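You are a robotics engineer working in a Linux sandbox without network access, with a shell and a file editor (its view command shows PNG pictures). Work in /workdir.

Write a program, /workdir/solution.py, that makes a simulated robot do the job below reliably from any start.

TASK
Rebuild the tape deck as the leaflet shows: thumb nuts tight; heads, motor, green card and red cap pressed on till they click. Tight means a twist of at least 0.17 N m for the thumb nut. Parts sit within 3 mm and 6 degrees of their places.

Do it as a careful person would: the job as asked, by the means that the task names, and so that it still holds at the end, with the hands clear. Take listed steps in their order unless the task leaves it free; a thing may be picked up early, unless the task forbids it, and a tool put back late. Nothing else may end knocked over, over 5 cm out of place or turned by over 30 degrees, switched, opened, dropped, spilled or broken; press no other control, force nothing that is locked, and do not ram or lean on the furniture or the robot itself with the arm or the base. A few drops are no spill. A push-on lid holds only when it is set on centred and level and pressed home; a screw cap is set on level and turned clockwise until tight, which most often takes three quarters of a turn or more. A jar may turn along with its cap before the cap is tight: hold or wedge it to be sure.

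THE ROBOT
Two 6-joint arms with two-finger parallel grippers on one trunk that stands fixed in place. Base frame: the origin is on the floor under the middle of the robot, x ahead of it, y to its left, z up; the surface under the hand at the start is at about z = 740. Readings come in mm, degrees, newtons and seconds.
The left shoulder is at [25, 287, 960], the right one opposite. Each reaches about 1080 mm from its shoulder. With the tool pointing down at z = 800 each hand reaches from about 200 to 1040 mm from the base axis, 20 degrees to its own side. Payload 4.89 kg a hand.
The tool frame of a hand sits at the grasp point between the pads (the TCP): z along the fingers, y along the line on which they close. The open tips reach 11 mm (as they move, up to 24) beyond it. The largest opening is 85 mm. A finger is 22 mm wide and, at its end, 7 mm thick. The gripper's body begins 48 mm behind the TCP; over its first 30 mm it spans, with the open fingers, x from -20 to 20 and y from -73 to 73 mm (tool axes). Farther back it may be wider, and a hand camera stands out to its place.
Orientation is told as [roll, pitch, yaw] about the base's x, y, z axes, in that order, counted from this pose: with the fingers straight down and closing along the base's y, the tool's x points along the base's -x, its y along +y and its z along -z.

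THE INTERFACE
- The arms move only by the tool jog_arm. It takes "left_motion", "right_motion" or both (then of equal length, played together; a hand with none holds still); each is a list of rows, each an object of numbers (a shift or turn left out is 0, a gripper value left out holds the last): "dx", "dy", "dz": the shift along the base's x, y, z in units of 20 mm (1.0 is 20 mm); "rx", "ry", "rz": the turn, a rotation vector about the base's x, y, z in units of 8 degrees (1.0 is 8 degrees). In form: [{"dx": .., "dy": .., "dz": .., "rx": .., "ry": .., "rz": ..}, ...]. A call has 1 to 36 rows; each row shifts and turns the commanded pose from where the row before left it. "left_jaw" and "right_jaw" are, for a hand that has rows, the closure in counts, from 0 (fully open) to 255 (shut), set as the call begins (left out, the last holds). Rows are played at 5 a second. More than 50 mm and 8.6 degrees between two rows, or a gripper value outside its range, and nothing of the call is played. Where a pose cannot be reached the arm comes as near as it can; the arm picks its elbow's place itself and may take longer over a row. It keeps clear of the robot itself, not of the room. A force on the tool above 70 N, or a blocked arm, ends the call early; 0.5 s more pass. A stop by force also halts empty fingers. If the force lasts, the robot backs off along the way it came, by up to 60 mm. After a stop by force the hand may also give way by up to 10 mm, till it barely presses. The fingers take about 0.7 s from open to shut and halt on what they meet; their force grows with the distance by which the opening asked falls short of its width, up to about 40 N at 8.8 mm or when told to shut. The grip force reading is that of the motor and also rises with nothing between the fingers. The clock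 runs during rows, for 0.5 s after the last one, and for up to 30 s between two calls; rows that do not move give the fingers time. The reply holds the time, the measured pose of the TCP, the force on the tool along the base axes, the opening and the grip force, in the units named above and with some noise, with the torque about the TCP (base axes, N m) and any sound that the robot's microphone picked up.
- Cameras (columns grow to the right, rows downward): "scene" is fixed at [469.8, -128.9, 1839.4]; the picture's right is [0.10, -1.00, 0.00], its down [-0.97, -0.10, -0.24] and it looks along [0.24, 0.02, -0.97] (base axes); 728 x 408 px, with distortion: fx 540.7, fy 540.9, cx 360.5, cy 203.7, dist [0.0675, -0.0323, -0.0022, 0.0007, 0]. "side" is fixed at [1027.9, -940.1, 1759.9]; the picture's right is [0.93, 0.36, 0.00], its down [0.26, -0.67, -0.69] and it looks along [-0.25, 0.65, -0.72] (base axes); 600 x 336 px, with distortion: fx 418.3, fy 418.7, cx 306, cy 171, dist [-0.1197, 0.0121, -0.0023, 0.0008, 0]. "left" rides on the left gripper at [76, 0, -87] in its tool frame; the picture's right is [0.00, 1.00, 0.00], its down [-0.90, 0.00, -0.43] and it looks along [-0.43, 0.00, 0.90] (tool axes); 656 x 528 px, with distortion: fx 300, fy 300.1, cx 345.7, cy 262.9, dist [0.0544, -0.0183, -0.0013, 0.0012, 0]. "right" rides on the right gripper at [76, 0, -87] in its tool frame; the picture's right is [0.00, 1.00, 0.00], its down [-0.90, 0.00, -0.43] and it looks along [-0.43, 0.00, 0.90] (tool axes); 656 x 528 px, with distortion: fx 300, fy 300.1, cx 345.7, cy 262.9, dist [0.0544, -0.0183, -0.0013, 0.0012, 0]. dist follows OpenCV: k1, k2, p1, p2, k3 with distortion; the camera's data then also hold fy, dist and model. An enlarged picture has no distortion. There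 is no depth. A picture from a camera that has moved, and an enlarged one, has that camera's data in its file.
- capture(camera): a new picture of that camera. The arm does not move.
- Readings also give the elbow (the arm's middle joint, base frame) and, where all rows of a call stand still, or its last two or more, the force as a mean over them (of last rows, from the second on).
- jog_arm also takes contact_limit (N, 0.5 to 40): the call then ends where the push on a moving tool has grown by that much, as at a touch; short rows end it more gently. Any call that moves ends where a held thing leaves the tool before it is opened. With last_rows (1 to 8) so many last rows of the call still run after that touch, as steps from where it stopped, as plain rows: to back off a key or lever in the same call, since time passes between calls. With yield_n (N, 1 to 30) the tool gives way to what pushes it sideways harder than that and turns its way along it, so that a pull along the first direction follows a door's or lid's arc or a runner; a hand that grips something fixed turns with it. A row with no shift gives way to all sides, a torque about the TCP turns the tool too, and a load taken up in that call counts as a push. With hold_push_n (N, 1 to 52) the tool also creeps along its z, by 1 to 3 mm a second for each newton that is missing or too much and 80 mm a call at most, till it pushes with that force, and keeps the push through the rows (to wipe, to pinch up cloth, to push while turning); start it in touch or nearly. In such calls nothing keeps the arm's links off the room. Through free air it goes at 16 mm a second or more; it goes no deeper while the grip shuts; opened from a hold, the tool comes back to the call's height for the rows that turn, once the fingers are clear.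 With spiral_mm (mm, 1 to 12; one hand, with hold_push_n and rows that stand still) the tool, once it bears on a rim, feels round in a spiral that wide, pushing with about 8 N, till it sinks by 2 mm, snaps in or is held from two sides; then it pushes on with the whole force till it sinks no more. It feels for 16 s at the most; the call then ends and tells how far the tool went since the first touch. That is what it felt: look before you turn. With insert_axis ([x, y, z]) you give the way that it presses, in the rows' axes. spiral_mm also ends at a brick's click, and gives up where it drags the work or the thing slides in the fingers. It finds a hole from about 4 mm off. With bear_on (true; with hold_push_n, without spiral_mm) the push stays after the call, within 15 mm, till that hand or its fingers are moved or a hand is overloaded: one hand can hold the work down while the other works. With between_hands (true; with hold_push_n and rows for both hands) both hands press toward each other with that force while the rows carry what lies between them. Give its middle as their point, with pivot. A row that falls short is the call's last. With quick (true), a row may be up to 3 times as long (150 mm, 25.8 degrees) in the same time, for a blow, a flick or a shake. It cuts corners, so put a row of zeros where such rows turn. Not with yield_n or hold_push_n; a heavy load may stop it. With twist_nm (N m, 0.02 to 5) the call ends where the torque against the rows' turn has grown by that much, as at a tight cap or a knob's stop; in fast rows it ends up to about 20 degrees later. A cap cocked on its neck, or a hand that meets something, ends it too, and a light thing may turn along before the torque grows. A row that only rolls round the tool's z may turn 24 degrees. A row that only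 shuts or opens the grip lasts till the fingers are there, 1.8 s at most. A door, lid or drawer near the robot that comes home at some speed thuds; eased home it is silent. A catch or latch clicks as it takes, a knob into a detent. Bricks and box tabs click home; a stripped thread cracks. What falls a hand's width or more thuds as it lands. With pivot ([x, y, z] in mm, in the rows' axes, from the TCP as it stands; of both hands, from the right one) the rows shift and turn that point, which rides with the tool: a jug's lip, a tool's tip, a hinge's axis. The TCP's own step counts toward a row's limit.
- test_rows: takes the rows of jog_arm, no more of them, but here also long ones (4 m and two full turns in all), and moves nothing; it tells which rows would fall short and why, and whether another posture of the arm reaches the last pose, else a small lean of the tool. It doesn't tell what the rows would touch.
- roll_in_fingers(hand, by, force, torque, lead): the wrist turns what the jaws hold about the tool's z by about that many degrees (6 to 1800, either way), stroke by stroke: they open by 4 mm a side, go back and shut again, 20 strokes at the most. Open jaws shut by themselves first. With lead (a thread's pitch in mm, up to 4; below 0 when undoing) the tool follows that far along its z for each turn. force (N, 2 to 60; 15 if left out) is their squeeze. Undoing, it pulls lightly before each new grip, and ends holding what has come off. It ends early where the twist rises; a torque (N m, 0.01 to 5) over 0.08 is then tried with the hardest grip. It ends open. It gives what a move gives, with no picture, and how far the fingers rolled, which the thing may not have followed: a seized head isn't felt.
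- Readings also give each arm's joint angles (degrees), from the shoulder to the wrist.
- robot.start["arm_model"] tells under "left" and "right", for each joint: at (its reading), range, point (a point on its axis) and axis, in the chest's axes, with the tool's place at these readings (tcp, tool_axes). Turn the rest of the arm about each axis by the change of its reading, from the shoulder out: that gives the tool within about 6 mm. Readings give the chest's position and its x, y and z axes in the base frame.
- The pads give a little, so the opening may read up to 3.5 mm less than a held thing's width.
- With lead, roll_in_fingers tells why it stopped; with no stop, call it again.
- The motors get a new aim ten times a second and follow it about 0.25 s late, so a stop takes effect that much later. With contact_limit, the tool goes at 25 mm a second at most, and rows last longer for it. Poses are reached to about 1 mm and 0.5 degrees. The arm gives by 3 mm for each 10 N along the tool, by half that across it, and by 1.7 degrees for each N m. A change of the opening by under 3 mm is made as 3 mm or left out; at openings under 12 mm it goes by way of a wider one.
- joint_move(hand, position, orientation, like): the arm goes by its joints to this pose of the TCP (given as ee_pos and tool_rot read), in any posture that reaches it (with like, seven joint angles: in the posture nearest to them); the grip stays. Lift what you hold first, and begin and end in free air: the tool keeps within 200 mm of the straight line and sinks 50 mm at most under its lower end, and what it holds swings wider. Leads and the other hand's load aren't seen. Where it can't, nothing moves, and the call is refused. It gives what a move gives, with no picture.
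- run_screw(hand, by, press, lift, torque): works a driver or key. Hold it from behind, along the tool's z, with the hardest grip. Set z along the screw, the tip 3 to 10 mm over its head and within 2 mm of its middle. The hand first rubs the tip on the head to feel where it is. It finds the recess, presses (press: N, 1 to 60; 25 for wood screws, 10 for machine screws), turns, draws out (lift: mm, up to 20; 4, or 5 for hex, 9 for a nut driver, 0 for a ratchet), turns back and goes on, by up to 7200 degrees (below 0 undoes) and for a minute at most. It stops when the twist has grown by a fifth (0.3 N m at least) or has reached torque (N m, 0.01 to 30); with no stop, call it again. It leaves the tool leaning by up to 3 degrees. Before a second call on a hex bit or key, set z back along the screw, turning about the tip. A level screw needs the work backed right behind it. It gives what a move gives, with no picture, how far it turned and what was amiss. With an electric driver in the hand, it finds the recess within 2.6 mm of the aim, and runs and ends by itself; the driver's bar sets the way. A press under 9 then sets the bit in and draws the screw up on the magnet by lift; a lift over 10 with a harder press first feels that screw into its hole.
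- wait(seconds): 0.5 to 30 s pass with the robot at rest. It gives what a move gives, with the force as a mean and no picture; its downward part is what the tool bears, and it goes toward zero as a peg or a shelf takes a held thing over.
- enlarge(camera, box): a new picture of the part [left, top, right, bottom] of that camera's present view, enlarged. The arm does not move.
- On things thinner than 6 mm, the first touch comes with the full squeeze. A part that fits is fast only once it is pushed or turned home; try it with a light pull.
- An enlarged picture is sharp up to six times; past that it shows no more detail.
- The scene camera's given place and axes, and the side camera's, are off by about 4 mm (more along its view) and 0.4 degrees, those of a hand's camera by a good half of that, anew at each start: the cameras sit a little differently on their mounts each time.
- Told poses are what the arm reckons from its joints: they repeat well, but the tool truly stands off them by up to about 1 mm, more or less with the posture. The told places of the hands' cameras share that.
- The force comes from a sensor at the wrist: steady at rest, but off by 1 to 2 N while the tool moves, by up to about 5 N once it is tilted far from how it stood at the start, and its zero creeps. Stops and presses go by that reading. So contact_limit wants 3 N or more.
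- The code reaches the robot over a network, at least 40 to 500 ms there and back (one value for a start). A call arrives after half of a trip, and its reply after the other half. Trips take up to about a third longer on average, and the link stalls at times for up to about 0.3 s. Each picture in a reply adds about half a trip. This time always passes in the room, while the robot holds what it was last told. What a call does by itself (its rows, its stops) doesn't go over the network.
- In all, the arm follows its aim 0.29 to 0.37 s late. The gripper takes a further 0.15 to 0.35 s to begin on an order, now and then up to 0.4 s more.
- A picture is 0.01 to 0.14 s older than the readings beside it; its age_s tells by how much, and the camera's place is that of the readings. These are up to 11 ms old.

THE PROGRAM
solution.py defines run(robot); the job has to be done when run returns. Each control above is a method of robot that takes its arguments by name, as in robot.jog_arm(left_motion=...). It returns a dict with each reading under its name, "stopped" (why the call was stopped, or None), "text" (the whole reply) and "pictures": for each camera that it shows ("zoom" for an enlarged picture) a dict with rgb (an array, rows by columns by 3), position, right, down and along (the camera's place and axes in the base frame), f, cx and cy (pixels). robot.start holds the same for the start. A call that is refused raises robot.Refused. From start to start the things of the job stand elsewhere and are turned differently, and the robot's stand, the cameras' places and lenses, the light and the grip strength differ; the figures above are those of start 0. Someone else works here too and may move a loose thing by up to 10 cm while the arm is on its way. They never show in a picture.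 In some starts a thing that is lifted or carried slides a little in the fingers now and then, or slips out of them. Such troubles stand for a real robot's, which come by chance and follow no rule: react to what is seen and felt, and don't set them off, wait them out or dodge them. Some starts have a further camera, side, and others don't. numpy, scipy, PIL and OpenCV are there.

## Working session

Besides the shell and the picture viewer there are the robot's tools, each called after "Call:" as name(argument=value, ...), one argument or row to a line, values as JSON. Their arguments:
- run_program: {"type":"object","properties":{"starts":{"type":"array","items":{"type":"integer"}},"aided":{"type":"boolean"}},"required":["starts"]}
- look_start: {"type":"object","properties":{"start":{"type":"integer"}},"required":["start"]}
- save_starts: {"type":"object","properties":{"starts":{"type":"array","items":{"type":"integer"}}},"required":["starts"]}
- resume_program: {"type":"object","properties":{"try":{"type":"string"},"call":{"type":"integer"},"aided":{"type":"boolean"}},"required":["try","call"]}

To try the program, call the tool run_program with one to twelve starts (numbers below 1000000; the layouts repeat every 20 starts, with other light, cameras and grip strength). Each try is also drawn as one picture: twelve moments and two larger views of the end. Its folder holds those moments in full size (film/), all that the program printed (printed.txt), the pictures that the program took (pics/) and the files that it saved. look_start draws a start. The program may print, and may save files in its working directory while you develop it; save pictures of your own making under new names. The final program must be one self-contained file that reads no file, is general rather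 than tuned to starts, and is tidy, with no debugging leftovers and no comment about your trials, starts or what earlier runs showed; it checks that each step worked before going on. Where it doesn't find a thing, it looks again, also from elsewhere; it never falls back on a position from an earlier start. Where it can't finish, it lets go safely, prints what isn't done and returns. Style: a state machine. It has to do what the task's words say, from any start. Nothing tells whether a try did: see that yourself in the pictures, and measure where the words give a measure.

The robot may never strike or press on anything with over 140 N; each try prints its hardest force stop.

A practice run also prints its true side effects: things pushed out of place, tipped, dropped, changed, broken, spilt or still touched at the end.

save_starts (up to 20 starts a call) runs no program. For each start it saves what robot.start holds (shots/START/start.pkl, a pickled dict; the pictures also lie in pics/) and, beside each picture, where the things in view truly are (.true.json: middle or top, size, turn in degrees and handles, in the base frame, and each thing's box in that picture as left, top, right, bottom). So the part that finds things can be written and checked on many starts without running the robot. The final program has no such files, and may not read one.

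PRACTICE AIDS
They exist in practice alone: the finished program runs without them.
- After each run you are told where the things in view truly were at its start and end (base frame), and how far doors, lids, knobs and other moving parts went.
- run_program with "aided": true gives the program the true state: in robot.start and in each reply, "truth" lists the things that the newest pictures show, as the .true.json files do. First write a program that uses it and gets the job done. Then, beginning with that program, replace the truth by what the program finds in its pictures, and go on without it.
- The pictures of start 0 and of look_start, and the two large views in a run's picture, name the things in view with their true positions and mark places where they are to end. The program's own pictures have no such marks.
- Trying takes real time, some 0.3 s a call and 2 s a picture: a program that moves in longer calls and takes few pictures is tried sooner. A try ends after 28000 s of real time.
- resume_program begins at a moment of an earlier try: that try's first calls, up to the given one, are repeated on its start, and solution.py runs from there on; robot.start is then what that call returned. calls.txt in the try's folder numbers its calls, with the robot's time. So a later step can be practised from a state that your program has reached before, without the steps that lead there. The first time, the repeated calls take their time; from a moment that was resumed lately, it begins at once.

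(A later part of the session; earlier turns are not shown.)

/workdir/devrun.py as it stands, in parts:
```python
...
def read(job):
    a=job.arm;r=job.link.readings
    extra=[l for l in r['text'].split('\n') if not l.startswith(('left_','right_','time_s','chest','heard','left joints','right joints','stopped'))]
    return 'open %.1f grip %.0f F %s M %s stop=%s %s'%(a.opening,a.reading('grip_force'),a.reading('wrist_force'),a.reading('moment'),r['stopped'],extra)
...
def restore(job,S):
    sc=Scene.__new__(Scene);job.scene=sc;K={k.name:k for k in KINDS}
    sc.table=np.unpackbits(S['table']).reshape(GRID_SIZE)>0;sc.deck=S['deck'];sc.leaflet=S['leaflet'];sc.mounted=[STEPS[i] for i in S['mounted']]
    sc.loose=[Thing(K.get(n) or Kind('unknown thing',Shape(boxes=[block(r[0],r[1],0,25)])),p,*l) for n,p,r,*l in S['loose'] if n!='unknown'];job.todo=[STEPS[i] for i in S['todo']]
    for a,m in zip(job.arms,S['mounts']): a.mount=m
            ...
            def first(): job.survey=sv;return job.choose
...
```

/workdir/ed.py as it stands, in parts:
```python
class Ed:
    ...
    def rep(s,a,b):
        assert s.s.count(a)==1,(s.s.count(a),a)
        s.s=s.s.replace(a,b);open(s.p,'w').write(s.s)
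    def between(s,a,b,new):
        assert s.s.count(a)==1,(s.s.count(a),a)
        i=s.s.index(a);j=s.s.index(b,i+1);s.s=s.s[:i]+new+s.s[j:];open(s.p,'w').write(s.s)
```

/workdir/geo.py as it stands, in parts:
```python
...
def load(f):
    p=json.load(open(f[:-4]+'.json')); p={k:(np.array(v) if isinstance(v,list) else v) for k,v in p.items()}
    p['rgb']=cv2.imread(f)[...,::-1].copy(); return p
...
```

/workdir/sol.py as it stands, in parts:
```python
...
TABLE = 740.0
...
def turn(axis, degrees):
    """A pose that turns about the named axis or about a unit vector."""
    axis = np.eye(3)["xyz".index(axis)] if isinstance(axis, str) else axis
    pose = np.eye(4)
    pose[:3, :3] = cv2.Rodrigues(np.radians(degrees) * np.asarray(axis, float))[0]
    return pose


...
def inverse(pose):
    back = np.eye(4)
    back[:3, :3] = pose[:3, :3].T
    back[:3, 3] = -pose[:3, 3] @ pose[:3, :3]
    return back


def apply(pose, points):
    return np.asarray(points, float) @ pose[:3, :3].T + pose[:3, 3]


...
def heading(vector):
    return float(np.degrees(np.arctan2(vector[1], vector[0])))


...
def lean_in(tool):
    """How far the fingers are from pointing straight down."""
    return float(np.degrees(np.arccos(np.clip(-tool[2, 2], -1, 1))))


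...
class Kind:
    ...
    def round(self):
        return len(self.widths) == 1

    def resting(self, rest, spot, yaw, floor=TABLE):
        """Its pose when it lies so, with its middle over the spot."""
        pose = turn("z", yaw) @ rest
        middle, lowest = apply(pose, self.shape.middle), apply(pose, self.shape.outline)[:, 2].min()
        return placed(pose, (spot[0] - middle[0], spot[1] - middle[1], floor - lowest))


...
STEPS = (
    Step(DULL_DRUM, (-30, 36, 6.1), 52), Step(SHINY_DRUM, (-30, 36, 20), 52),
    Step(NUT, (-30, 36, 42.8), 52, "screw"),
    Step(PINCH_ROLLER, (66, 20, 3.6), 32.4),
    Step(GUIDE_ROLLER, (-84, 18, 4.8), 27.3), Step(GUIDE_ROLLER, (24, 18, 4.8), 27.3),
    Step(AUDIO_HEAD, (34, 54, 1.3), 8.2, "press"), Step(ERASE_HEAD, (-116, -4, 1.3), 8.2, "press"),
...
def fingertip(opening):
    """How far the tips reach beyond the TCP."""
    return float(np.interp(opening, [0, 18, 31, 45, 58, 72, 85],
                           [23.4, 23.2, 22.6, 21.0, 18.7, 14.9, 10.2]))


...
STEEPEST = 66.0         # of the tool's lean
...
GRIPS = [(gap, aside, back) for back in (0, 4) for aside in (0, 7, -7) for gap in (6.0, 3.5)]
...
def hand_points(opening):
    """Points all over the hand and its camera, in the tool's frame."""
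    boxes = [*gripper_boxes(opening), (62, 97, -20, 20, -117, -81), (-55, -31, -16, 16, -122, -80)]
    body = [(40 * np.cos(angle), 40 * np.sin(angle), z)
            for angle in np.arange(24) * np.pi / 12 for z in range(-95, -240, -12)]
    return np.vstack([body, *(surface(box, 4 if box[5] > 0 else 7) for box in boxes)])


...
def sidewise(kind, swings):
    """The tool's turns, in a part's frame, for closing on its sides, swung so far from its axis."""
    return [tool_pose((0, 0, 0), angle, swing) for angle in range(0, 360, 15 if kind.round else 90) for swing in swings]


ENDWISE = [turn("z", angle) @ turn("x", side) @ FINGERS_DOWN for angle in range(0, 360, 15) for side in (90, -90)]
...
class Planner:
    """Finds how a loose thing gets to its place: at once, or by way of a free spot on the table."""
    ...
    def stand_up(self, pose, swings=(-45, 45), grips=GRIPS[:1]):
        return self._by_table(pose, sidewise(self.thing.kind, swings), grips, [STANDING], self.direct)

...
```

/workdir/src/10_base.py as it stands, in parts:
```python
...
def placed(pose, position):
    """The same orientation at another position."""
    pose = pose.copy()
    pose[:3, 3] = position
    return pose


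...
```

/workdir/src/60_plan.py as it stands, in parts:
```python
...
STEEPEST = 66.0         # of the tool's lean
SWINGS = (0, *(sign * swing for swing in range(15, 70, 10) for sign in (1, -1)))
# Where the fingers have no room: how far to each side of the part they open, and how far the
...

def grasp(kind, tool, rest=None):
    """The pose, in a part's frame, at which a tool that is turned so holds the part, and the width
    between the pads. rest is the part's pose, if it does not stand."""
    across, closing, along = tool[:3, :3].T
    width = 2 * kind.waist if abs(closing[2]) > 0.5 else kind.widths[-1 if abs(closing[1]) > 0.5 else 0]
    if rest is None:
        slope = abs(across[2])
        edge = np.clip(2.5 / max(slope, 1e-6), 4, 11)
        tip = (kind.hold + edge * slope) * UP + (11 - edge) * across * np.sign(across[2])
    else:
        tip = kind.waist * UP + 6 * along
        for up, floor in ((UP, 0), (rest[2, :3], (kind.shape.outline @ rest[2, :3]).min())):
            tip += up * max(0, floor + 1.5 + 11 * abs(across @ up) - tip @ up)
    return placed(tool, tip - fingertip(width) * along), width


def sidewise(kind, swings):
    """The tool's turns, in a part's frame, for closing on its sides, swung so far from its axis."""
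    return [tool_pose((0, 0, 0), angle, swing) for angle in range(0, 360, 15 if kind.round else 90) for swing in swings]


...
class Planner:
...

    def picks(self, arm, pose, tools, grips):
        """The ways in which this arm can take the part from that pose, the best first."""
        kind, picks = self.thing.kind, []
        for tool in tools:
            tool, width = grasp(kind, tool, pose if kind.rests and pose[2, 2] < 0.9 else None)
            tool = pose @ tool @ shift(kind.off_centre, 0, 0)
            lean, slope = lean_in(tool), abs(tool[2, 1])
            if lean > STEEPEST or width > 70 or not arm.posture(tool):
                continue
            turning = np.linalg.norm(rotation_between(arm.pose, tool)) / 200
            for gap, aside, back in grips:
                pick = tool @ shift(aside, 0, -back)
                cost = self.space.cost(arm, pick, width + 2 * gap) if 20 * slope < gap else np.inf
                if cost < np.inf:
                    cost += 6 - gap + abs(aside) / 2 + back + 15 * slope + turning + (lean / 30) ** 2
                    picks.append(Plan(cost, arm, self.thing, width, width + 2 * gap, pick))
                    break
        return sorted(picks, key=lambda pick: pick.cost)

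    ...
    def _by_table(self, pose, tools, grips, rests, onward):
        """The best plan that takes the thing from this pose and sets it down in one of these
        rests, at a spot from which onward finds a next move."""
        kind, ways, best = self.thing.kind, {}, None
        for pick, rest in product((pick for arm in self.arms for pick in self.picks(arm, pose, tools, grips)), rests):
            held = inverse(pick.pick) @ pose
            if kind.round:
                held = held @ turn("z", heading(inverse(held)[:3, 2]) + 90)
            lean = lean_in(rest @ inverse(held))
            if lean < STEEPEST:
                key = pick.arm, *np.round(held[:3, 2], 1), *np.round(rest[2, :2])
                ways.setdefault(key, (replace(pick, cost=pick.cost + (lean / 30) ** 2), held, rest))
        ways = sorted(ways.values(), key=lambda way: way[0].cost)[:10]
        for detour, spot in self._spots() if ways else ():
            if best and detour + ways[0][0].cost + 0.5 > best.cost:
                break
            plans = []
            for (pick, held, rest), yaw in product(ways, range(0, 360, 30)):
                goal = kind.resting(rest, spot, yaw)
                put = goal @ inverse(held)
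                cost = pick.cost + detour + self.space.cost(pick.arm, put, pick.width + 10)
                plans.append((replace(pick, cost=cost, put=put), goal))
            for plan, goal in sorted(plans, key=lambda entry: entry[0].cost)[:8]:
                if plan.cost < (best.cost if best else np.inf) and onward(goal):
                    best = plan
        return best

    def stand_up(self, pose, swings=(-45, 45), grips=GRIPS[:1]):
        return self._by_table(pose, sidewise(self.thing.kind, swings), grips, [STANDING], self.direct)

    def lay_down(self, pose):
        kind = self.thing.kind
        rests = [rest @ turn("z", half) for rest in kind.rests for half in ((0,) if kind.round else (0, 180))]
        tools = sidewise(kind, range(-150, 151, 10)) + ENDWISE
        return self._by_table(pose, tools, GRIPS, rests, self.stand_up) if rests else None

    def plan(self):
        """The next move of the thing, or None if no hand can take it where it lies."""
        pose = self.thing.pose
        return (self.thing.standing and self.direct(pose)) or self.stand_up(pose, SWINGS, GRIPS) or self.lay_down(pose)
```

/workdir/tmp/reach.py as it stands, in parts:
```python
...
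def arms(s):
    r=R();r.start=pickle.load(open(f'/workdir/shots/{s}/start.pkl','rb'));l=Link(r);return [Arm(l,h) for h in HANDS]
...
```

```bash
cd /workdir && cat src/70_job.py
```

```text
# ---------------------------------------------------------------- the job

SURVEY = ((500, 330, 0), (780, 330, 0), (790, 420, 20), (690, 40, 0), (500, 40, 0))
SURVEY_HEIGHT = 1080
SURVEY_BOXES = ((0, 0, 370, 298), (286, 0, 656, 298))
SETBACKS = 10           # allowed for one step
TIGHT = 0.17            # N m
PITCH = 1.0             # of the nuts' thread


def around(point, reach):
    return point + reach * np.array([[1, 1, 0], [1, -1, 0], [-1, 1, 0], [-1, -1, 0]])


class Job:
    """The state machine. Each state is a method that returns the next one; trouble in any state
    leads to recover."""

    def __init__(self, robot):
        self.link = Link(robot)
        self.arms = [Arm(self.link, name) for name in HANDS]
        self.scene = None
        self.todo = list(STEPS)
        self.plan = None
        self.held = None        # the held part's pose in the tool's frame
        self.seat = None        # the tool's pose when it set the part on its pin
        self.tight = False      # whether the nut on that pin has stood the twist
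        self.leads = []         # (spot, reach) pairs where a missing part may be
        self.fallen = set()     # the kinds of which a part has fallen, and so may lie any way
        self.moves = 0          # of this step's part from one spot of the table to another
        self.setbacks = []

    def run(self):
        state = self.survey
        while state:
            trace("state", self, state)
            try:
                state = state()
            except Trouble as trouble:
                trace("trouble", self, trouble)
                self.setbacks.append(str(trouble))
                state = self.recover if len(self.setbacks) < SETBACKS else self.give_up

    @property
    def step(self):
        return self.todo[0]

    @property
    def arm(self):
        return self.plan.arm

    # ------------------------------------------------------------ getting about and looking

    def space(self):
        return Space(self.scene.fixtures() + placements(self.scene.loose) if self.scene else [])

    def travel(self, arm, goal, opening=None):
        """Takes the tool to the goal by a free way, with the other arm out of the way."""
        space = self.space()
        for other in self.arms:
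            if other is not arm and distance(other.pose[:3, 3], other.parking[:3, 3]) > 20:
                other.follow(space.route(other, other.parking, other.opening))
        load = np.zeros((0, 3)) if self.held is None else apply(self.held, self.step.kind.shape.outline)
        way = space.route(arm, goal, max(arm.opening, opening or 0), load)
        arm.follow(way, **(arm.jaws(opening) if opening else {}))

    def look_down(self, spot, reach, arms, twist=0, slant=0):
        """A view of all within reach of the spot, as nearly from that side and at that slant as a
        hand gets."""
        spot, space, options = np.array([*spot[:2], min(spot[2], TABLE + 40)]), self.space(), []
        for arm, lean, aside in product(arms, (0, -15, 15, -30, 30, 45), (0, 40, -40, 140, -140)):
            pose = tool_pose(spot, heading(spot - arm.base) + twist + aside, lean) @ shift(0, 0, -100 - reach)
            room = space.room(arm, pose, OPEN)
            if room and room[2] > 20:
                options.append((abs(lean - slant) + max(lean - slant, 0) + abs(aside) / 10
                                + distance(arm.pose[:3, 3], spot) / 50, arm, pose))
        if not options:
            raise Trouble("no camera gets over the spot")
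        _, arm, pose = min(options, key=lambda option: option[0])
        self.travel(arm, pose, OPEN if self.held is None else None)
        return arm.look_at(around(spot, reach))

    def look_round(self, spot, reach, arms, slant=0):
        return [self.look_down(spot, reach, arms, twist, slant) for twist in (0, 110, -110)]

    def calibrate(self, arm):
        middle, space, views = self.scene.deck[:3, 3], self.space(), []
        for twist, height in ((0, 150), (90, 260), (150, 150), (-90, 260), (-150, 150)):
            pose = tool_pose(middle + height * UP, heading(middle - arm.base) + 10 * arm.side + twist)
            nearer = (arm.base - middle) * (1, 1, 0) / distance(arm.base, middle)
            for back in range(0, 160, 20):
                room = space.room(arm, shift(*back * nearer) @ pose, OPEN)
                if room and room[2] > 20 and room[0].stretch < 800:
                    self.travel(arm, shift(*back * nearer) @ pose)
                    views.append(arm.look_at(apply(self.scene.deck, DECK.outline)))
                    break
        arm.mount, self.scene.deck = calibrate(views, arm.mount, self.scene.deck)
        trace("calibrated", self, arm, views)

    def candidates(self):
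        return [thing for thing in self.scene.loose if thing.kind is self.step.kind]

    def hunt(self, views, spot, reach):
        """Adds the step's part to the loose things, if the views show one more near the spot."""
        scene, kind = self.scene, self.step.kind
        sure = [thing for thing in scene.loose if thing.likeness > 0.6 or thing.kind is kind]
        found = hunt(views, kind, spot, reach, scene.fixtures() + placements(sure))
        if found:
            scene.loose = [thing for thing in scene.loose if thing in sure
                           or distance(thing.middle, found.middle) > kind.shape.radius + 10] + [found]
            self.fallen.add(kind)
        return found

    def plan_for(self, thing):
        """Plans the thing's next move; tells whether there is one."""
        plan = Planner(self.scene, self.arms, thing, self.step).plan()
        if not plan and len(self.setbacks) > 1:
            self.scene.loose = [other for other in self.scene.loose if other.kind in KINDS]
            plan = Planner(self.scene, self.arms, thing, self.step).plan()
        self.plan = plan or self.plan
        return plan is not None

    # ------------------------------------------------------------ the part in the hand

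    def gripping(self):
        return -3.5 < self.arm.opening - self.plan.width < 2

    def measure_held(self, view, lifted=True):
        """Finds how the part sits between the pads. While it rests on the table its height is
        known; once it is lifted, it either stays as it was or has slid down or tipped."""
        shape, pose = self.step.kind.shape, view.tool @ self.held
        axes = placed(turn("z", heading(view.tool[:3, 1]) - 90), apply(pose, shape.middle))

        def tried(level, down, tip, spread):
            found = fit([view], shape, twisted(axes, (level, 0, -down, 0, tip, 0)) @ pose, spread, axes)
            moved, turned = apply(found, shape.middle) - axes[:3, 3], rotation_between(pose, found)
            doubt = np.linalg.norm(moved) / 100 + np.linalg.norm(turned) / 200 + (moved[2] > 0.5)
            return support([view], shape, found) - doubt, found

        if lifted:
            score, same = tried(0, 0, 0, (0.1, 0.3, 0.03, 0.03, 0.03, 0.1))
            guesses = [(score + 0.06, same)] + [tried(0, down, tip, (0.1, 0.3, 3, 0.03, 2, 0.1))
                                                for down in (0, 3, 6, 9) for tip in range(-24, 25, 8)]
        else:
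            guesses = [tried(level, 0, 0, (3, 1, 0.05, 0.1, 0.1, 0.5)) for level in range(-12, 13, 3)]
        before = self.held
        self.held = inverse(view.tool) @ max(guesses, key=lambda guess: guess[0])[1]
        trace("held", self, view, before, np.round([guesses[0][0], max(guess[0] for guess in guesses[1:])], 2))

    def look_at_held(self, lifted=True):
        shape = self.step.kind.shape
        middle = apply(self.arm.pose @ self.held, shape.middle)
        self.measure_held(self.arm.look_at(around(middle, shape.radius + 5)), lifted)

    def sight(self):
        """Measures the held part and the deck under it in one picture; tells whether the deck
        is about where it was."""
        arm, step = self.arm, self.step
        part = step.kind.shape, arm.pose @ self.held
        view = arm.look_at(np.vstack([around(apply(self.scene.deck, step.place), 45), apply(part[1], part[0].outline)]))
        if not self.gripping():
            raise Trouble(f"the {step.kind.name} slipped")
        self.measure_held(view)
        before = self.scene.deck
        found = self.scene.refit_deck(view, [part])
        trace("deck", self, view, before)
        return found

    def seated(self):
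        """The tool's pose that puts the held part at its place."""
        step, tool = self.step, self.plan.put
        tool = spin(-lean_of((tool @ self.held)[:3, 2])) @ tool
        if not step.kind.round:
            skew = heading(self.scene.deck[:3, 0]) - heading((tool @ self.held)[:3, 0])
            tool = turn("z", wrap(2 * skew) / 2) @ tool
        return shift(*(apply(self.scene.deck, step.place) - (tool @ self.held)[:3, 3])) @ tool

    def gap(self):
        """How far the held part is above its place."""
        return (self.arm.pose @ self.held)[2, 3] - apply(self.scene.deck, self.step.place)[2]

    def above(self, height):
        """Whether the part is still held, has not clicked, and is so far above its place."""
        return self.gripping() and not self.link.clicked and self.gap() > height

    def held_straight(self):
        return self.held[2, 2] < -np.cos(np.radians(4))

    def let_go(self, height):
        """Opens the fingers a little and takes the tool straight up to this height."""
        arm = self.arm
        if arm.reading("grip_force") > 5:
            arm.set_fingers(arm.opening + 8)
        self.held = None
        arm.move(raised(arm.pose, max(0, height - arm.pose[2, 3])), 20)

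    def take_back(self):
        """Makes the plan end where it began, on the table."""
        self.plan = replace(self.plan, put=self.plan.pick, mounts=False)
        return self.set_aside

    def rise_in(self, view):
        """How far above its place the view shows the step's part; None if it is not on its pin."""
        step, scene = self.step, self.scene
        before = scene.deck
        scene.refit_deck(view, [(step.kind.shape, scene.deck @ shift(*step.place))])
        trace("deck", self, view, before)
        return scene.rise(view, step)

    # ------------------------------------------------------------ states: finding

    def survey(self):
        """Looks over the whole table with both hands."""
        views = {arm: [] for arm in self.arms}
        for arm, (x, y, lean) in product(self.arms, SURVEY):
            self.travel(arm, tool_pose((x, y * arm.side, SURVEY_HEIGHT), 0, lean), OPEN)
            views[arm] += [arm.enlarge(box) for box in SURVEY_BOXES]
        every = [view for arm in self.arms for view in views[arm]]
        if self.scene:
            self.scene.deck = self.scene.find_deck(every)
        else:
            self.scene = Scene(every)
            for arm in reversed(self.arms):
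                self.calibrate(arm)
                for view in views[arm]:
                    view.mount_on(arm.mount)
        self.scene.loose = []
        self.scene.notice(every)
        self.leads = [(apply(self.scene.leaflet, (-20, aside, 0)), 130) for aside in (-130, 130)]
        self.leads.append((self.scene.deck[:3, 3], 170))
        self.leads += [(thing.middle, 50) for thing in sorted(self.scene.loose, key=lambda thing: -thing.likeness)
                       if thing.likeness < 0.75]
        trace("scene", self, every)
        return self.choose

    def choose(self):
        """Picks the part for the next step and plans its move."""
        if not self.todo:
            return self.finish
        place, things = apply(self.scene.deck, self.step.place), self.candidates()
        if things and self.step.kind in self.fallen:
            return self.inspect
        for thing in sorted(things, key=lambda thing: distance(thing.middle, place) - 1000 * thing.likeness):
            if self.plan_for(thing):
                return self.approach
        return self.search

    def search(self):
        """Follows the next lead to a missing part: on the bare table first, and then on the deck
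        and against other things. When there is no lead, it surveys anew."""
        kind = self.step.kind
        if not self.leads:
            raise Trouble(f"there is no {kind.name} that a hand can take")
        spot, reach = self.leads.pop()
        view = self.look_down(spot, reach + 30, self.arms)
        self.scene.notice([view], spot, reach)
        trace("scene", self, [view])
        if len(self.candidates()) < sum(step.kind is kind for step in self.todo):
            self.hunt(self.look_round(spot, reach + 10, self.arms, 15), spot, reach)
        return self.choose

    def inspect(self):
        """Finds from three sides how the last found part of a kind that has fallen lies."""
        thing = self.candidates()[-1]
        views = self.look_round(thing.middle, thing.kind.shape.radius + 25, self.arms, 15)
        self.scene.loose.remove(thing)
        found = self.hunt(views, thing.middle, 21)
        if not found:
            raise Trouble(f"the {thing.kind.name} is not where it seemed to be")
        if not self.plan_for(found):
            raise Trouble(f"no hand can take the {thing.kind.name} where it lies")
        return self.pick

    def approach(self):
        """Goes over the part and makes sure of it from close by."""
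        thing, arm = self.plan.thing, self.arm
        self.travel(arm, raised(self.plan.pick, HOVER), OPEN)
        view = arm.look_at(around(thing.middle, thing.kind.shape.radius + 35))
        self.scene.loose.remove(thing)
        self.scene.notice([view], thing.middle, 30)
        trace("scene", self, [view])
        for found in self.scene.loose:
            if found.kind is thing.kind and distance(found.middle, thing.middle) < 30:
                return self.pick if self.plan_for(found) else self.choose
        self.leads.append((thing.middle, 130))
        return self.search

    def find_deck(self):
        """Looks for the deck all round where it stood."""
        self.scene.deck = self.scene.find_deck(self.look_round(self.scene.deck[:3, 3], 200, [self.arm]))
        trace("found deck", self, self.scene.deck[:3, 3])
        return self.aim

    # ------------------------------------------------------------ states: handling

    def pick(self):
        plan, arm = self.plan, self.arm
        trace("plan", self)
        self.travel(arm, raised(plan.pick, HOVER), plan.opening)
        self.scene.loose.remove(plan.thing)
        self.leads.append((plan.thing.middle, 130))
        arm.move(raised(plan.pick, 36))
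        arm.move(plan.pick, 5, contact_limit=6)
        arm.jog([{}], **arm.jaws(0))
        trace("read", self, "gripped")
        if not self.gripping():
            raise Trouble(f"the fingers missed the {plan.thing.kind.name}")
        self.leads.pop()
        self.held = inverse(arm.pose) @ plan.thing.pose
        self.look_at_held(lifted=False)
        arm.move(raised(plan.pick, HOVER), 20)
        trace("read", self, "lifted")
        return self.aim if plan.mounts else self.set_aside

    def set_aside(self):
        """Sets the part down on the table, to take it again in a better way."""
        plan, arm = self.plan, self.arm
        goal = plan.put @ inverse(plan.pick) @ plan.thing.pose
        self.travel(arm, raised(plan.put, HOVER))
        self.look_at_held()
        put = goal @ inverse(self.held)
        arm.move(raised(put, 15), 20)
        arm.play(arm.line(arm.pose, raised(put, -7), 4), contact_limit=4)
        trace("read", self, "put")
        self.scene.loose.append(Thing(self.step.kind, goal, 1.0))
        self.let_go(put[2, 3] + HOVER)
        self.moves += 1
        if self.moves > 3:
            raise Trouble(f"the {self.step.kind.name} does not come to lie well")
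        return self.choose

    def aim(self):
        """Brings the part over its place, and then just over its pin, measuring each time."""
        arm, step = self.arm, self.step
        self.travel(arm, raised(self.seated(), step.hover))
        if not self.sight():
            self.setbacks.append("the chassis has moved")
            return self.find_deck if len(self.setbacks) < SETBACKS else self.give_up
        if self.held_straight():
            arm.move(raised(self.seated(), step.length + 9), 20)
            self.sight()
        return self.lower if self.held_straight() else self.take_back()

    def lower(self):
        """Sets the part on its pin. Where it sticks it is wiggled, and where it bears on the pin's
        end the hand feels round for the hole."""
        arm, step, seat = self.arm, self.step, self.seated()
        entry = raised(seat, step.length + 5)
        arm.move(entry, 20)
        arm.settle(entry)
        trace("seat", self, seat, "entry")
        self.link.clicked = self.tight = False
        arm.play(arm.line(arm.pose, raised(seat, -3.5), 4), contact_limit=8)
        trace("seat", self, seat, "lowered")
        entered = step.length - 1.5 if step.fastening else 2.5
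        for last in (False, True):
            for force in (12, 22) if step.fastening == "press" else (8,):
                if self.above(entered):
                    arm.press(force, 1.5)
                    trace("seat", self, seat, "wiggled")
            if self.above(step.length - 1.5) and not last:
                arm.jog([{}, {}], hold_push_n=12, spiral_mm=3)
                trace("seat", self, seat, "spiral")
                arm.move(placed(seat @ self.held, (arm.pose @ self.held)[:3, 3]) @ inverse(self.held))
                trace("seat", self, seat, "straightened")
        if not self.link.clicked and not self.above(-2.7):
            raise Trouble(f"the {step.kind.name} has missed its pin")
        if self.above(entered + 0.5):
            raise Trouble(f"the {step.kind.name} does not go on")
        if step.fastening == "press":
            return self.press
        self.seat = arm.pose
        return self.screw if step.fastening else self.release

    def press(self):
        """Presses the held part ever harder till it clicks. One that does not is let go only if
        it is seen to be on its pin."""
        arm, step, seat = self.arm, self.step, self.seated()
        for force in (22, 32, 40):
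            if self.above(-np.inf):
                arm.press(force)
                trace("seat", self, seat, "pushed")
        if not self.link.clicked:
            rise = self.rise_in(arm.look_at(around(apply(self.scene.deck, step.place), 45)))
            if rise is None or rise > step.length - 1:
                raise Trouble(f"the {step.kind.name} does not go on")
        self.seat = arm.pose
        return self.release

    def screw(self):
        """Starts the nut on its thread, runs it down till the twist rises, and nips it up."""
        arm, seat = self.arm, self.seated()
        arm.jog([{}] * 3 + [{"rz": -2.0}] * 5 + [{}], hold_push_n=6)
        trace("seat", self, seat, "started")
        self.seat = arm.pose
        twists = [1.45 * TIGHT, 1.45 * TIGHT, 1.2 * TIGHT, 1.2 * TIGHT]
        while twists and self.gap() > -4:
            reply = self.link.call("roll_in_fingers", hand=arm.name, by=1800, torque=1.15 * TIGHT, lead=PITCH)
            trace("seat", self, seat, "rolled")
            if arm.opening < self.plan.width / 2:
                break
            if reply["stopped"]:
                self.tight |= "torque asked" in reply["stopped"]
                arm.jog([{"rz": 1.0}] * 3 + [{}])
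                arm.jog([{}], **arm.jaws(0))
                stopped = arm.jog([{"rz": -0.25}] * 12, twist_nm=twists.pop(0))["stopped"]
                trace("seat", self, seat, "nipped")
                if stopped:
                    self.tight = True
                    break
        self.seat = arm.pose
        return self.release

    def release(self):
        trace("prerelease", self)
        self.let_go(self.seat[2, 3] + self.step.hover)
        return self.check

    def check(self):
        """Looks whether the part sits at its place, in doubt also from another side."""
        step, arm = self.step, self.arm
        middle = apply(self.scene.deck @ shift(*step.place), step.kind.shape.middle)
        reach = max(45, step.kind.shape.radius + 5)
        rise = self.rise_in(arm.look_at(around(middle, reach)))
        if not self.link.clicked and (rise is None or rise > 2.5):
            trace("DOUBT", self, rise)
            rise = self.rise_in(self.look_down(middle, reach + 15, [arm], 90))
        if step.fastening == "press" and not self.link.clicked:
            return self.retake if rise is None else self.push
        if step.fastening == "press" or (rise is not None and rise <= 2.5 and (self.tight or not step.fastening)):
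            return self.next_step
        return self.retake

    def push(self):
        """Presses a part home with the shut fingertips on its top."""
        arm, step = self.arm, self.step
        top = apply(self.scene.deck, step.place) + UP * (step.kind.shape.outline[:, 2].max() + fingertip(0))
        top = placed(self.seat, top)
        self.travel(arm, raised(top, step.hover))
        arm.move(raised(top, 14), 20, **arm.jaws(0))
        arm.play(arm.line(arm.pose, raised(top, -2), 4), contact_limit=6)
        for force in (30, 52):
            if not self.link.clicked:
                arm.jog([{}] * 10, hold_push_n=force)
                trace("seat", self, top, "pushed top")
        arm.move(raised(top, step.hover), 20)
        arm.set_fingers(OPEN)
        rise = self.rise_in(arm.look_at(around(top[:3, 3] - UP * 35, 45)))
        if not self.link.clicked and (rise is None or rise > 1.5):
            raise Trouble(f"the {step.kind.name} does not click")
        return self.next_step

    def retake(self):
        """Takes a part that does not sit right up again from where it was let go."""
        arm, step, seat = self.arm, self.step, self.seat
        self.setbacks.append(f"the {step.kind.name} does not sit right")
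        if len(self.setbacks) >= SETBACKS:
            return self.give_up
        self.travel(arm, raised(seat, step.hover), self.plan.width + 8)
        self.seat = None
        self.leads.append((seat[:3, 3], 130))
        self.fallen.add(step.kind)
        arm.move(raised(seat, 20))
        arm.play(arm.line(arm.pose, seat, 5), contact_limit=6)
        arm.jog([{}], **arm.jaws(0))
        if step.fastening == "screw" and self.gripping():
            for _ in range(3):
                reply = self.link.call("roll_in_fingers", hand=arm.name, by=-1800, torque=0.5, lead=-PITCH)
                trace("seat", self, seat, "undone")
                if self.gripping():
                    break
        if not self.gripping():
            raise Trouble(f"the fingers missed the {step.kind.name}")
        self.leads.pop()
        self.held = inverse(self.plan.pick) @ self.plan.thing.pose
        self.look_at_held(lifted=False)
        arm.move(raised(arm.pose, step.hover), 20)
        return self.aim

    def next_step(self):
        self.scene.mounted.append(self.todo.pop(0))
        self.seat, self.moves, self.setbacks = None, 0, []
        return self.choose

    # ------------------------------------------------------------ states: ending and mending

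    def recover(self):
        """Gets the hands clear, and takes the job up again from what is known."""
        if self.seat is not None:
            return self.release
        if self.held is not None and not self.gripping():
            self.held = None
            self.fallen.add(self.step.kind)
            self.leads.append((self.arm.pose[:3, 3], 130))
        for arm in self.arms:
            rise = TABLE + 150 - arm.pose[2, 3]
            if self.held is None and arm.reading("grip_force") > 5:
                arm.set_fingers(arm.opening + 8)
            if rise > 0:
                arm.move(raised(arm.pose, rise), 20)
        if self.held is None:
            return self.search if self.leads else self.survey
        if self.plan.mounts:
            return self.aim if len(self.setbacks) % 3 else self.take_back()
        return self.set_aside

    def finish(self):
        for arm in self.arms:
            self.travel(arm, arm.parking, OPEN)
        print("The tape deck is rebuilt.")

    def give_up(self):
        """Sets down what is held, and tells what is not done."""
        with suppress(Trouble):
            if self.held is not None and self.seat is None and self.gripping():
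                self.arm.move(raised(self.arm.pose, max(5, TABLE + 150 - self.arm.pose[2, 3])), 20)
                self.take_back()()
        with suppress(Trouble):
            if self.plan:
                self.let_go(TABLE + 150)
        print(f"Stopped, because {self.setbacks[-1]}.")
        print("Not mounted:", ", ".join(step.kind.name for step in self.todo))


def run(robot):
    Job(robot).run()
```

```bash
cd /workdir && cat devrun.py && cat tmp/pl3.py && cat tmp/exp_drop.py && cat solution.py && cat f.sh build.sh && ls runs | tail -40; nproc; free -g
```

```text
"""dev hooks: tracing, checkpoints"""
import sys,os,pickle,time,traceback
sys.path.insert(0,'/workdir')
import numpy as np,cv2
import sol,dbg
from sol import *
np.set_printoptions(precision=2,suppress=True,linewidth=200)
N=[0];calls=[0];JOB=[None]
def save(name,im):
    N[0]+=1;os.makedirs('dbg',exist_ok=True);cv2.imwrite('dbg/%03d_%s.jpg'%(N[0],name.replace(' ','_')),im,[1,88]);return N[0]
def keep(view,**k):
    os.makedirs('views',exist_ok=True)
    pickle.dump(dict(pic=dict(rgb=view.rgb.astype(np.uint8),f=view.focal,cx=view.centre[0],cy=view.centre[1]),tool=view.tool,mount=inverse(view.tool)@view.camera,opening=view.opening,**k),open('views/%03d.pkl'%N[0],'wb'))
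def diff(a,b): return np.r_[b[:3,3]-a[:3,3],rotation_between(a,b)]
def P(*a): print(*a,file=LOG,flush=True)
def T(p): return '(%.0f,%.0f,%.0f y%.0f l%.0f)'%(*p[:3,3],heading(-p[:3,0]),np.degrees(np.arcsin(np.clip(p[2,0],-1,1))))
def read(job):
    a=job.arm;r=job.link.readings
    extra=[l for l in r['text'].split('\n') if not l.startswith(('left_','right_','time_s','chest','heard','left joints','right joints','stopped'))]
    return 'open %.1f grip %.0f F %s M %s stop=%s %s'%(a.opening,a.reading('grip_force'),a.reading('wrist_force'),a.reading('moment'),r['stopped'],extra)
def state_of(job):
    sc=job.scene
    if sc is None: return None
    kn=lambda t:(t.kind.name,t.pose,t.kind.shape.outline.max(0),t.likeness)
    return dict(table=np.packbits(sc.table),deck=sc.deck,leaflet=sc.leaflet,mounted=[STEPS.index(s) for s in sc.mounted],loose=[kn(t) for t in sc.loose],mounts=[a.mount for a in job.arms],todo=[STEPS.index(s) for s in job.todo],lens=job.arms[0].lens)
def restore(job,S):
    sc=Scene.__new__(Scene);job.scene=sc;K={k.name:k for k in KINDS}
    sc.table=np.unpackbits(S['table']).reshape(GRID_SIZE)>0;sc.deck=S['deck'];sc.leaflet=S['leaflet'];sc.mounted=[STEPS[i] for i in S['mounted']]
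    sc.loose=[Thing(K.get(n) or Kind('unknown thing',Shape(boxes=[block(r[0],r[1],0,25)])),p,*l) for n,p,r,*l in S['loose'] if n!='unknown'];job.todo=[STEPS[i] for i in S['todo']]
    for a,m in zip(job.arms,S['mounts']): a.mount=m
def trace(what,job,*a):
    if what=='rise':
        v=job;step,poses,sup,best,oth=a;n=save('rise '+step.kind.name,dbg.overlay(v,[(step.kind.shape,poses[best])],oth));keep(v,what='rise',step=STEPS.index(step),state=state_of(JOB[0]))
        P('  #%d rise'%n,' '.join('%s%.1f:%.2f'%('*'*(i==best),p[2,3]-764-step.place[2],s) for i,(p,s) in enumerate(zip(poses,sup)) if i<4 or i==best));return
    if what=='hunt':
        vs=job;kind,spot,reach,oth,things=a;things=sorted(things,key=lambda t:-t.likeness);ns=[]
        for v in vs: ns.append(save('hunt',dbg.overlay(v,[(kind.shape,t.pose) for t in things[:1]],oth)));keep(v,what='wide',kind=kind.name,spot=spot,reach=reach,state=state_of(JOB[0]),truth=JOB[0].link.readings.get('truth'))
        seen=[]
        for t in things:
            if all(np.linalg.norm(t.middle-q.middle)>3 or t.pose[:3,2]@q.pose[:3,2]<.95 for q in seen): seen.append(t)
        P('  #%d hunt'%ns[0],' | '.join('%s %s %.2f'%(t.middle.round(),t.pose[:3,2],t.likeness) for t in seen[:3]));return
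    if what=='trouble': P('  TROUBLE',a[0],read(job) if job.plan else '');return
    if what=='state':
        nm=a[0].__name__
        P('== %s [%s] call %d t=%.0f real=%.0f'%(nm,job.step.kind.name if job.todo else '',calls[0],job.link.readings['time_s'],time.time()-T0))
        if nm=='choose' and job.held is None: os.makedirs('ck',exist_ok=True);pickle.dump(state_of(job),open('ck/%d.pkl'%calls[0],'wb'))
    elif what=='scene':
        vs=a[0]
        if len(vs)==1:
            n=save('scene',dbg.overlay(vs[0],placements(job.scene.loose)));keep(vs[0],state=state_of(job),what='scene')
            P('  #%d'%n,[(t.kind.name[:9]+('' if t.upright else '_'),round(t.likeness,2)) for t in job.scene.loose if vs[0].inside(vs[0].project(t.middle)[0])])
        else: P('  ',[(t.kind.name[:9]+('' if t.upright else '_'),t.middle[:2].round().tolist(),round(t.likeness,2)) for t in job.scene.loose])
    elif what=='calibrated':
        arm,vs=a;nom=np.eye(4);q=np.radians(25.47);nom[:3,:3]=np.array([[0,1,0],[-np.cos(q),0,-np.sin(q)],[-np.sin(q),0,np.cos(q)]]).T;nom[:3,3]=[76,0,-87]
        P('  mount',arm.name,diff(nom,arm.mount),'deck',job.scene.deck[:3,3],round(heading(job.scene.deck[:,0]),2),'support',np.array([support([v],DECK,job.scene.deck) for v in vs]))
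        for v in vs: P('     resid',diff(job.scene.deck,fit([v],DECK,job.scene.deck,(3,3,3,1e-4,1e-4,1))));save('cal',dbg.overlay(v,[(DECK,job.scene.deck)]));keep(v,deck=job.scene.deck,what='cal',arm=arm.name)
    elif what=='fit':
        v,items=a[:2];n=save('fit '+job.step.kind.name,dbg.overlay(v,items));keep(v,what='fit',kind=job.step.kind.name,poses=[p for s,p in items],state=state_of(job))
        P('  #%d fit'%n,items[0][1][:3,3],'support',[round(support([v],s,p),2) for s,p in items],*a[2:])
    elif what=='plan':
        p=job.plan;P('  plan',p.arm.name,'%.1f w%.0f'%(p.cost,p.width),T(p.pick),T(p.put),'mounts' if p.mounts else 'aside')
    elif what=='read': P('  ',a[0],read(job))
    elif what=='held':
        v,before=a[:2];sh=job.step.kind.shape;n=save('held '+job.step.kind.name,dbg.overlay(v,[(sh,v.tool@job.held)]));keep(v,what='held',kind=job.step.kind.name,before=before,held=job.held,state=state_of(job))
        P('  #%d held'%n,job.held[:3,3],'change',diff(before,job.held),'support %.2f'%support([v],sh,v.tool@job.held),*a[2:])
    elif what=='deck':
        v,before=a[:2];oth=[(job.step.kind.shape,v.tool@job.held),*job.scene.fixtures()[1:-1]] if job.held is not None else job.scene.fixtures()[1:-1]+[(job.step.kind.shape,job.scene.deck@shift(*job.step.place))]
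        n=save('deck',dbg.overlay(v,[(DECK,job.scene.deck)],oth));pl=shift(*job.step.place)
        P('  #%d deck change'%n,diff(before@pl,job.scene.deck@pl),'support %.2f'%support([v],DECK,job.scene.deck,oth))
    elif what=='prerelease':
        if job.held is None: return
        v=job.arm.look_at(around(apply(job.scene.deck,job.step.place),90));d0=job.scene.deck
        oth=job.scene.on_deck(d0)+[(job.step.kind.shape,v.tool@job.held)];d=fit([v],DECK,d0,(5,5,.05,1e-4,1e-4,1),others=oth)
        n=save('pre',dbg.overlay(v,[(DECK,d),oth[-1]],oth[:-1]));keep(v,what='pre',kind=job.step.kind.name,held=job.held,state=state_of(job))
        P('  #%d pre'%n,(inverse(d@shift(*job.step.place))@v.tool@job.held)[:3,3],'support %.2f'%support([v],DECK,d,oth))
    elif what=='seat': P('  ',a[1],'off',diff(a[0],job.arm.pose),read(job))
    else: P('  ',what,*a)
sol.trace=trace
_call=Link.call
def call(self,control,**k):
    calls[0]+=1;r=_call(self,control,**k)
    snd=[l for l in r['text'].split('\n') if l.startswith('heard')]
    if snd: P('   SOUND',calls[0],snd)
    return r
Link.call=call
_vi=View.__init__
def vi(self,picture,tool,mount,opening): _vi(self,picture,tool,mount,opening);self.opening=opening
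View.__init__=vi
def main(robot,resume=None,body=None,skip=(),after=None):
    global LOG,T0
    LOG=open('log.txt','w');T0=time.time();P('wall',time.strftime('%H:%M:%S'))
    try:
        if resume:
            S=pickle.load(open('/workdir/runs/%s/ck/%d.pkl'%resume,'rb'));calls[0]=resume[1]
            robot.start.setdefault('pictures',{})
            for h in HANDS: robot.start['pictures'][h]=S['lens']
            job=Job(robot);restore(job,S);sv=job.survey
            def first(): job.survey=sv;return job.choose
            job.survey=first
        else: job=Job(robot)
        JOB[0]=job;job.todo=[s for s in job.todo if STEPS.index(s) not in skip]
        body(job) if body else job.run()
        if after: after(job)
        import resource;P('END real=%.0f wall=%s mem=%d'%(time.time()-T0,time.strftime('%H:%M:%S'),resource.getrusage(0).ru_maxrss/1000))
    except Exception:
        P(traceback.format_exc());print(traceback.format_exc()[-600:])
import sys,time,pickle;sys.path[:0]=['/workdir','/workdir/tmp']
import devrun
from sol import *
from reach import arms
def desc(p):
    return '%s %.1f w%.0f %s>%s'%(p.arm.name[0],p.cost,p.width,devrun.T(p.pick),devrun.T(p.put))
class J: pass
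rng=np.random.default_rng(int(sys.argv[1]));mode=sys.argv[2]
j=J();j.arms=arms(0);devrun.restore(j,pickle.load(open('/workdir/runs/020_start5%s/ck/53.pkl'%sys.argv[1][0],'rb')));sc=j.scene
for st in j.todo:
    t=[t for t in sc.loose if t.kind is st.kind][0];k=t.kind;sc.loose.remove(t)
    sp=Space(sc.fixtures()+placements(sc.loose))
    rests={'inv':[turn('x',180)],'deck':[STANDING,*k.rests],'lie':k.rests}[mode] 
    for rest in rests if (k.rests or mode=='deck') and k is not BAR else []:
        for tr in range(500):
            if mode=='deck': pose=k.resting(rest,apply(sc.deck,(rng.uniform(-130,130),rng.uniform(-90,90),0)),rng.uniform(0,360),764)
            else: pose=k.resting(rest,(rng.uniform(500,930),rng.uniform(-420,420)),rng.uniform(0,360))
            o=apply(pose,k.shape.outline);pts=np.vstack([o,(o+o.mean(0))/2,o.mean(0)])
            if sp.heights[on_grid(pts)].max()<o[:,2].min()+.1: break
        else: print(k.name,'no room');continue
        q=Thing(k,pose,1);out=[];t0=time.time()
        for n in range(4):
            p=Planner(sc,j.arms,q,st).plan()
            if not p: out.append('NONE '+str(q.middle.round()));break
            if p.mounts: out.append('ok');break
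            out.append(desc(p) if len(sys.argv)>3 else '%.0f'%p.cost);q.pose=p.put@inverse(p.pick)@q.pose
        print('  ',st.kind.name,round(rest[2,2]),'%.1fs'%(time.time()-t0),' | '.join(out))
    sc.mounted.append(st)
import devrun,dbg,os
from devrun import *
def collect(idx,seed):
  def body(job):
    rng=np.random.default_rng(seed);job.survey()
    for i in idx:
        job.todo=[STEPS[i]];job.setbacks=[];job.moves=0
        try:
            st=job.choose
            while st.__name__!='aim':
                trace('state',job,st);st=st()
            arm=job.arm;spot=apply(job.scene.deck,(rng.uniform(-130,130),rng.uniform(-90,90),85))
            tool=arm.pose;tool=shift(*(spot-(tool@job.held)[:3,3]))@tool
            job.travel(arm,tool);arm.set_fingers(arm.opening+10);job.held=None;arm.jog([{}]*5)
            P('dropped',STEPS[i].kind.name,spot)
            for tw in (0,110,-110):
                v=job.look_down(spot,130,job.arms,tw);n=save('wide',v.rgb[...,::-1])
                keep(v,what='wide',kind=STEPS[i].kind.name,spot=spot,state=state_of(job),truth=job.link.readings.get('truth'))
        except Trouble as t: P('TROUBLE',t);job.held=None
  return body
import sys; sys.path[:0]=['/workdir','/workdir/tmp']
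import devrun,exp_drop
def run(robot): devrun.main(robot,resume=('020_start51',205),body=exp_drop.collect([6,8,10,11,14,17,9,15],1))
f () 
{ 
    sh lg.sh $1 400 | sed -e 's/stopped in row [0-9]* ([a-z]* hand): //; s/; the commanded pose.*trip//; s/; the commanded pose[^[]*/ /; s/the [a-z]* tool went since the first touch/went/; s/open [0-9.]* grip [0-9]* //; s/ real=.*//' | awk -v a="$2" -v b="$3" '/^==/{match($0,/call [0-9]+/);c=substr($0,RSTART+5,RLENGTH-5)+0} c>=a&&c<=b' | grep -v -E '^== (choose|release|check|recover)|lifted' | cut -c1-${4:-190}
}
cat src/*.py > sol.py
009_start20
009_start21
009_start22
009_start23
009_start24
009_start25
009_start26
009_start27
009_start28
009_start29
010_start28
011_start28
012_start28
013_start28
014_start28
015_start28
016_start28
017_start25
017_start31
018_start25
019_start40
019_start41
019_start42
019_start43
019_start44
019_start46
020_start45
020_start47
020_start48
020_start49
020_start50
020_start51
020_start52
020_start53
021_start51
022_start51
023_start53
024_start53
025_start53
026_start51
2
               total        used        free      shared  buff/cache   available
Mem:               3           0           3           0           0           3
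Swap:              0           0           0
```

```bash
cd /workdir && sh build.sh && cat > tmp/pl4.py <<'E'
import sys,time,pickle;sys.path[:0]=['/workdir','/workdir/tmp']
import devrun
from sol import *
from reach import arms
class J: pass
j=J();j.arms=arms(0);devrun.restore(j,pickle.load(open('/workdir/runs/020_start51/ck/53.pkl','rb')));sc=j.scene
for si in (6,7,8,9):
    st=STEPS[si];k=st.kind
    t=[t for t in sc.loose if t.kind is st.kind][0]
    pose=k.resting(turn('x',180),t.middle,30);t.pose=pose
    pl=Planner(sc,j.arms,t,st)
    tools=sidewise(k,range(-150,151,10))+ENDWISE
    picks=[p for a in j.arms for p in pl.picks(a,pose,tools,GRIPS)]
    print(k.name,len(picks))
    rests=[rest@turn('z',h) for rest in k.rests for h in ((0,) if k.round else (0,180))]
    for p in picks[:12]:
        held=inverse(p.pick)@pose
        if k.round: held=held@turn("z",heading(inverse(held)[:3,2])+90)
        for rest in rests:
            lean=lean_in(rest@inverse(held))
            if lean<STEEPEST:
                goal=k.resting(rest,t.middle,0);put=goal@inverse(held)
                pts=apply(put,hand_points(int(p.width+10)))
                print('   pick lean %.0f put lean %.0f  closing z %.2f lowest %.1f'%(lean_in(p.pick),lean,put[2,1],pts[:,2].min()-TABLE), 'onward',bool(pl.stand_up(goal)))
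E
python3 tmp/pl4.py
```

```text
audio head 33
   pick lean 40 put lean 50  closing z 0.00 lowest -9.5 onward False
   pick lean 30 put lean 60  closing z 0.00 lowest -10.5 onward False
   pick lean 40 put lean 50  closing z -0.00 lowest -9.5 onward False
   pick lean 50 put lean 40  closing z 0.00 lowest -7.9 onward False
   pick lean 30 put lean 60  closing z -0.00 lowest -33.2 onward False
   pick lean 50 put lean 40  closing z -0.00 lowest -7.9 onward False
   pick lean 30 put lean 60  closing z -0.00 lowest -24.0 onward True
   pick lean 30 put lean 60  closing z 0.00 lowest -1.5 onward True
   pick lean 40 put lean 50  closing z -0.00 lowest -1.2 onward True
   pick lean 30 put lean 60  closing z 0.00 lowest -24.0 onward True
   pick lean 30 put lean 60  closing z 0.00 lowest -1.5 onward True
   pick lean 50 put lean 40  closing z -0.00 lowest -0.5 onward True
erase head 36
   pick lean 30 put lean 60  closing z -0.00 lowest -28.0 onward True
   pick lean 30 put lean 60  closing z 0.00 lowest -5.5 onward True
   pick lean 30 put lean 60  closing z -0.00 lowest -27.0 onward True
   pick lean 30 put lean 60  closing z 0.00 lowest -4.5 onward True
   pick lean 30 put lean 60  closing z -0.00 lowest -27.0 onward True
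   pick lean 30 put lean 60  closing z 0.00 lowest -4.5 onward True
   pick lean 40 put lean 50  closing z -0.00 lowest -5.2 onward True
   pick lean 40 put lean 50  closing z 0.00 lowest -5.2 onward True
   pick lean 40 put lean 50  closing z -0.00 lowest -4.2 onward True
   pick lean 40 put lean 50  closing z 0.00 lowest -4.2 onward True
   pick lean 30 put lean 60  closing z 0.00 lowest -28.0 onward True
   pick lean 40 put lean 50  closing z -0.00 lowest -4.2 onward True
red cap 246
   pick lean 30 put lean 60  closing z -0.00 lowest -5.9 onward True
   pick lean 30 put lean 60  closing z 0.00 lowest -28.4 onward True
   pick lean 30 put lean 60  closing z -0.00 lowest -28.4 onward True
   pick lean 30 put lean 60  closing z 0.00 lowest -28.4 onward True
   pick lean 30 put lean 60  closing z 0.00 lowest -5.9 onward True
   pick lean 30 put lean 60  closing z 0.00 lowest -5.9 onward True
   pick lean 30 put lean 60  closing z -0.00 lowest -28.4 onward True
   pick lean 30 put lean 60  closing z 0.00 lowest -28.4 onward True
   pick lean 30 put lean 60  closing z 0.00 lowest -5.9 onward True
   pick lean 30 put lean 60  closing z 0.00 lowest -5.9 onward True
   pick lean 30 put lean 60  closing z 0.00 lowest -28.4 onward True
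   pick lean 30 put lean 60  closing z -0.00 lowest -28.4 onward True
green card 46
   pick lean 30 put lean 55  closing z -0.00 lowest -18.8 onward True
   pick lean 30 put lean 55  closing z 0.00 lowest -6.3 onward True
   pick lean 30 put lean 55  closing z -0.00 lowest -18.8 onward True
   pick lean 40 put lean 45  closing z -0.00 lowest -5.7 onward True
   pick lean 40 put lean 45  closing z 0.00 lowest -5.7 onward True
   pick lean 30 put lean 55  closing z 0.00 lowest -6.3 onward True
```

```bash
cd /workdir && cat > tmp/e1.py <<'E'
from ed import Ed
e=Ed('src/60_plan.py')
e.between('def grasp(','def sidewise(','''def grasp(kind, tool, *poses):
    """The pose, in a part's frame, at which a tool that is turned so holds the part, and the width
    between the pads. The fingertips keep off the floor in each of the part's given poses."""
    across, closing, along = tool[:3, :3].T
    width = 2 * kind.waist if abs(closing[2]) > 0.5 else kind.widths[-1 if abs(closing[1]) > 0.5 else 0]
    if not kind.rests or all(pose[2, 2] > 0.9 for pose in poses):
        slope = abs(across[2])
        edge = np.clip(2.5 / max(slope, 1e-6), 4, 11)
        tip = (kind.hold + edge * slope) * UP + (11 - edge) * across * np.sign(across[2])
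    else:
        tip, ups = kind.waist * UP + 6 * along, np.array([pose[2, :3] for pose in poses])
        lifts = (kind.shape.outline @ ups.T).min(0) + 1.5 + 11 * np.abs(ups @ across) - ups @ tip
        tip += np.linalg.lstsq(ups, np.maximum(lifts, 0), rcond=0.3)[0]
    return placed(tool, tip - fingertip(width) * along), width


''')
e.rep('''    def picks(self, arm, pose, tools, grips):
        """The ways in which this arm can take the part from that pose, the best first."""''','''    def picks(self, arm, pose, tools, grips, rest=STANDING):
        """The ways in which this arm can take the part from that pose to that rest, the best first."""''')
e.rep('''grasp(kind, tool, pose if kind.rests and pose[2, 2] < 0.9 else None)''','''grasp(kind, tool, pose, rest)''')
e.between('''        kind, ways, best = self.thing.kind, {}, None''','''        ways = sorted(ways.values()''','''        kind, ways, best = self.thing.kind, {}, None
        for arm, tool, rest in product(self.arms, tools, rests):
            if kind.round:
                rest = rest @ turn("z", -90 - heading(tool[:3, 2]))
            lean = lean_in(rest @ tool)
            for pick in self.picks(arm, pose, [tool], grips, rest) if lean < STEEPEST else ():
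                held, cost = inverse(pick.pick) @ pose, pick.cost + (lean / 30) ** 2
                hand = apply(kind.resting(rest, (0, 0), 0) @ inverse(held), hand_points(int(pick.width + 10)))
                key = arm, *np.round((rest @ tool)[2, :3], 1), round(rest[2, 2])
                if hand[:, 2].min() > TABLE + 0.7 and (key not in ways or cost < ways[key][0].cost):
                    ways[key] = replace(pick, cost=cost), held, rest
''')
e.between('    def stand_up(','    def plan(','''    def stand_up(self, pose, swings=(-45, 45), grips=GRIPS[:1]):
        kind = self.thing.kind
        if kind is CAP and pose[2, 2] < 0.9:
            return self._by_table(pose, sidewise(kind, (-85, 85)), grips, [turn("x", SHORT)], self.direct)
        return self._by_table(pose, sidewise(kind, swings), grips, [STANDING], self.direct)

    def lay_down(self, pose):
        kind = self.thing.kind
        if kind is CAP and pose[2, 2] < -0.9:
            return self._by_table(pose, sidewise(kind, (-175, 175)), GRIPS, [turn("x", 90 + SHORT)], bool)
        rests = [rest @ turn("z", half) for rest in kind.rests for half in ((0,) if kind.round else (0, 180))]
        tools = sidewise(kind, range(-150, 151, 10)) + ENDWISE
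        return self._by_table(pose, tools, GRIPS, rests, self.stand_up) if rests else None

''')
e.rep('''SWINGS = (''','''SHORT = 20.0            # the cap is too small to be turned right onto a rest; so far short it is let go
SWINGS = (''')
E
cat ed.py; cp -r src tmp/src_027; python3 -c "
import sys;sys.path.insert(0,'.');exec(open('tmp/e1.py').read())"; grep -l "red cap_" runs/*/log.txt | head
```

```text
class Ed:
    def __init__(s,p): s.p='/workdir/'+p;s.s=open(s.p).read()
    def rep(s,a,b):
        assert s.s.count(a)==1,(s.s.count(a),a)
        s.s=s.s.replace(a,b);open(s.p,'w').write(s.s)
    def between(s,a,b,new):
        assert s.s.count(a)==1,(s.s.count(a),a)
        i=s.s.index(a);j=s.s.index(b,i+1);s.s=s.s[:i]+new+s.s[j:];open(s.p,'w').write(s.s)
runs/020_start50/log.txt
```

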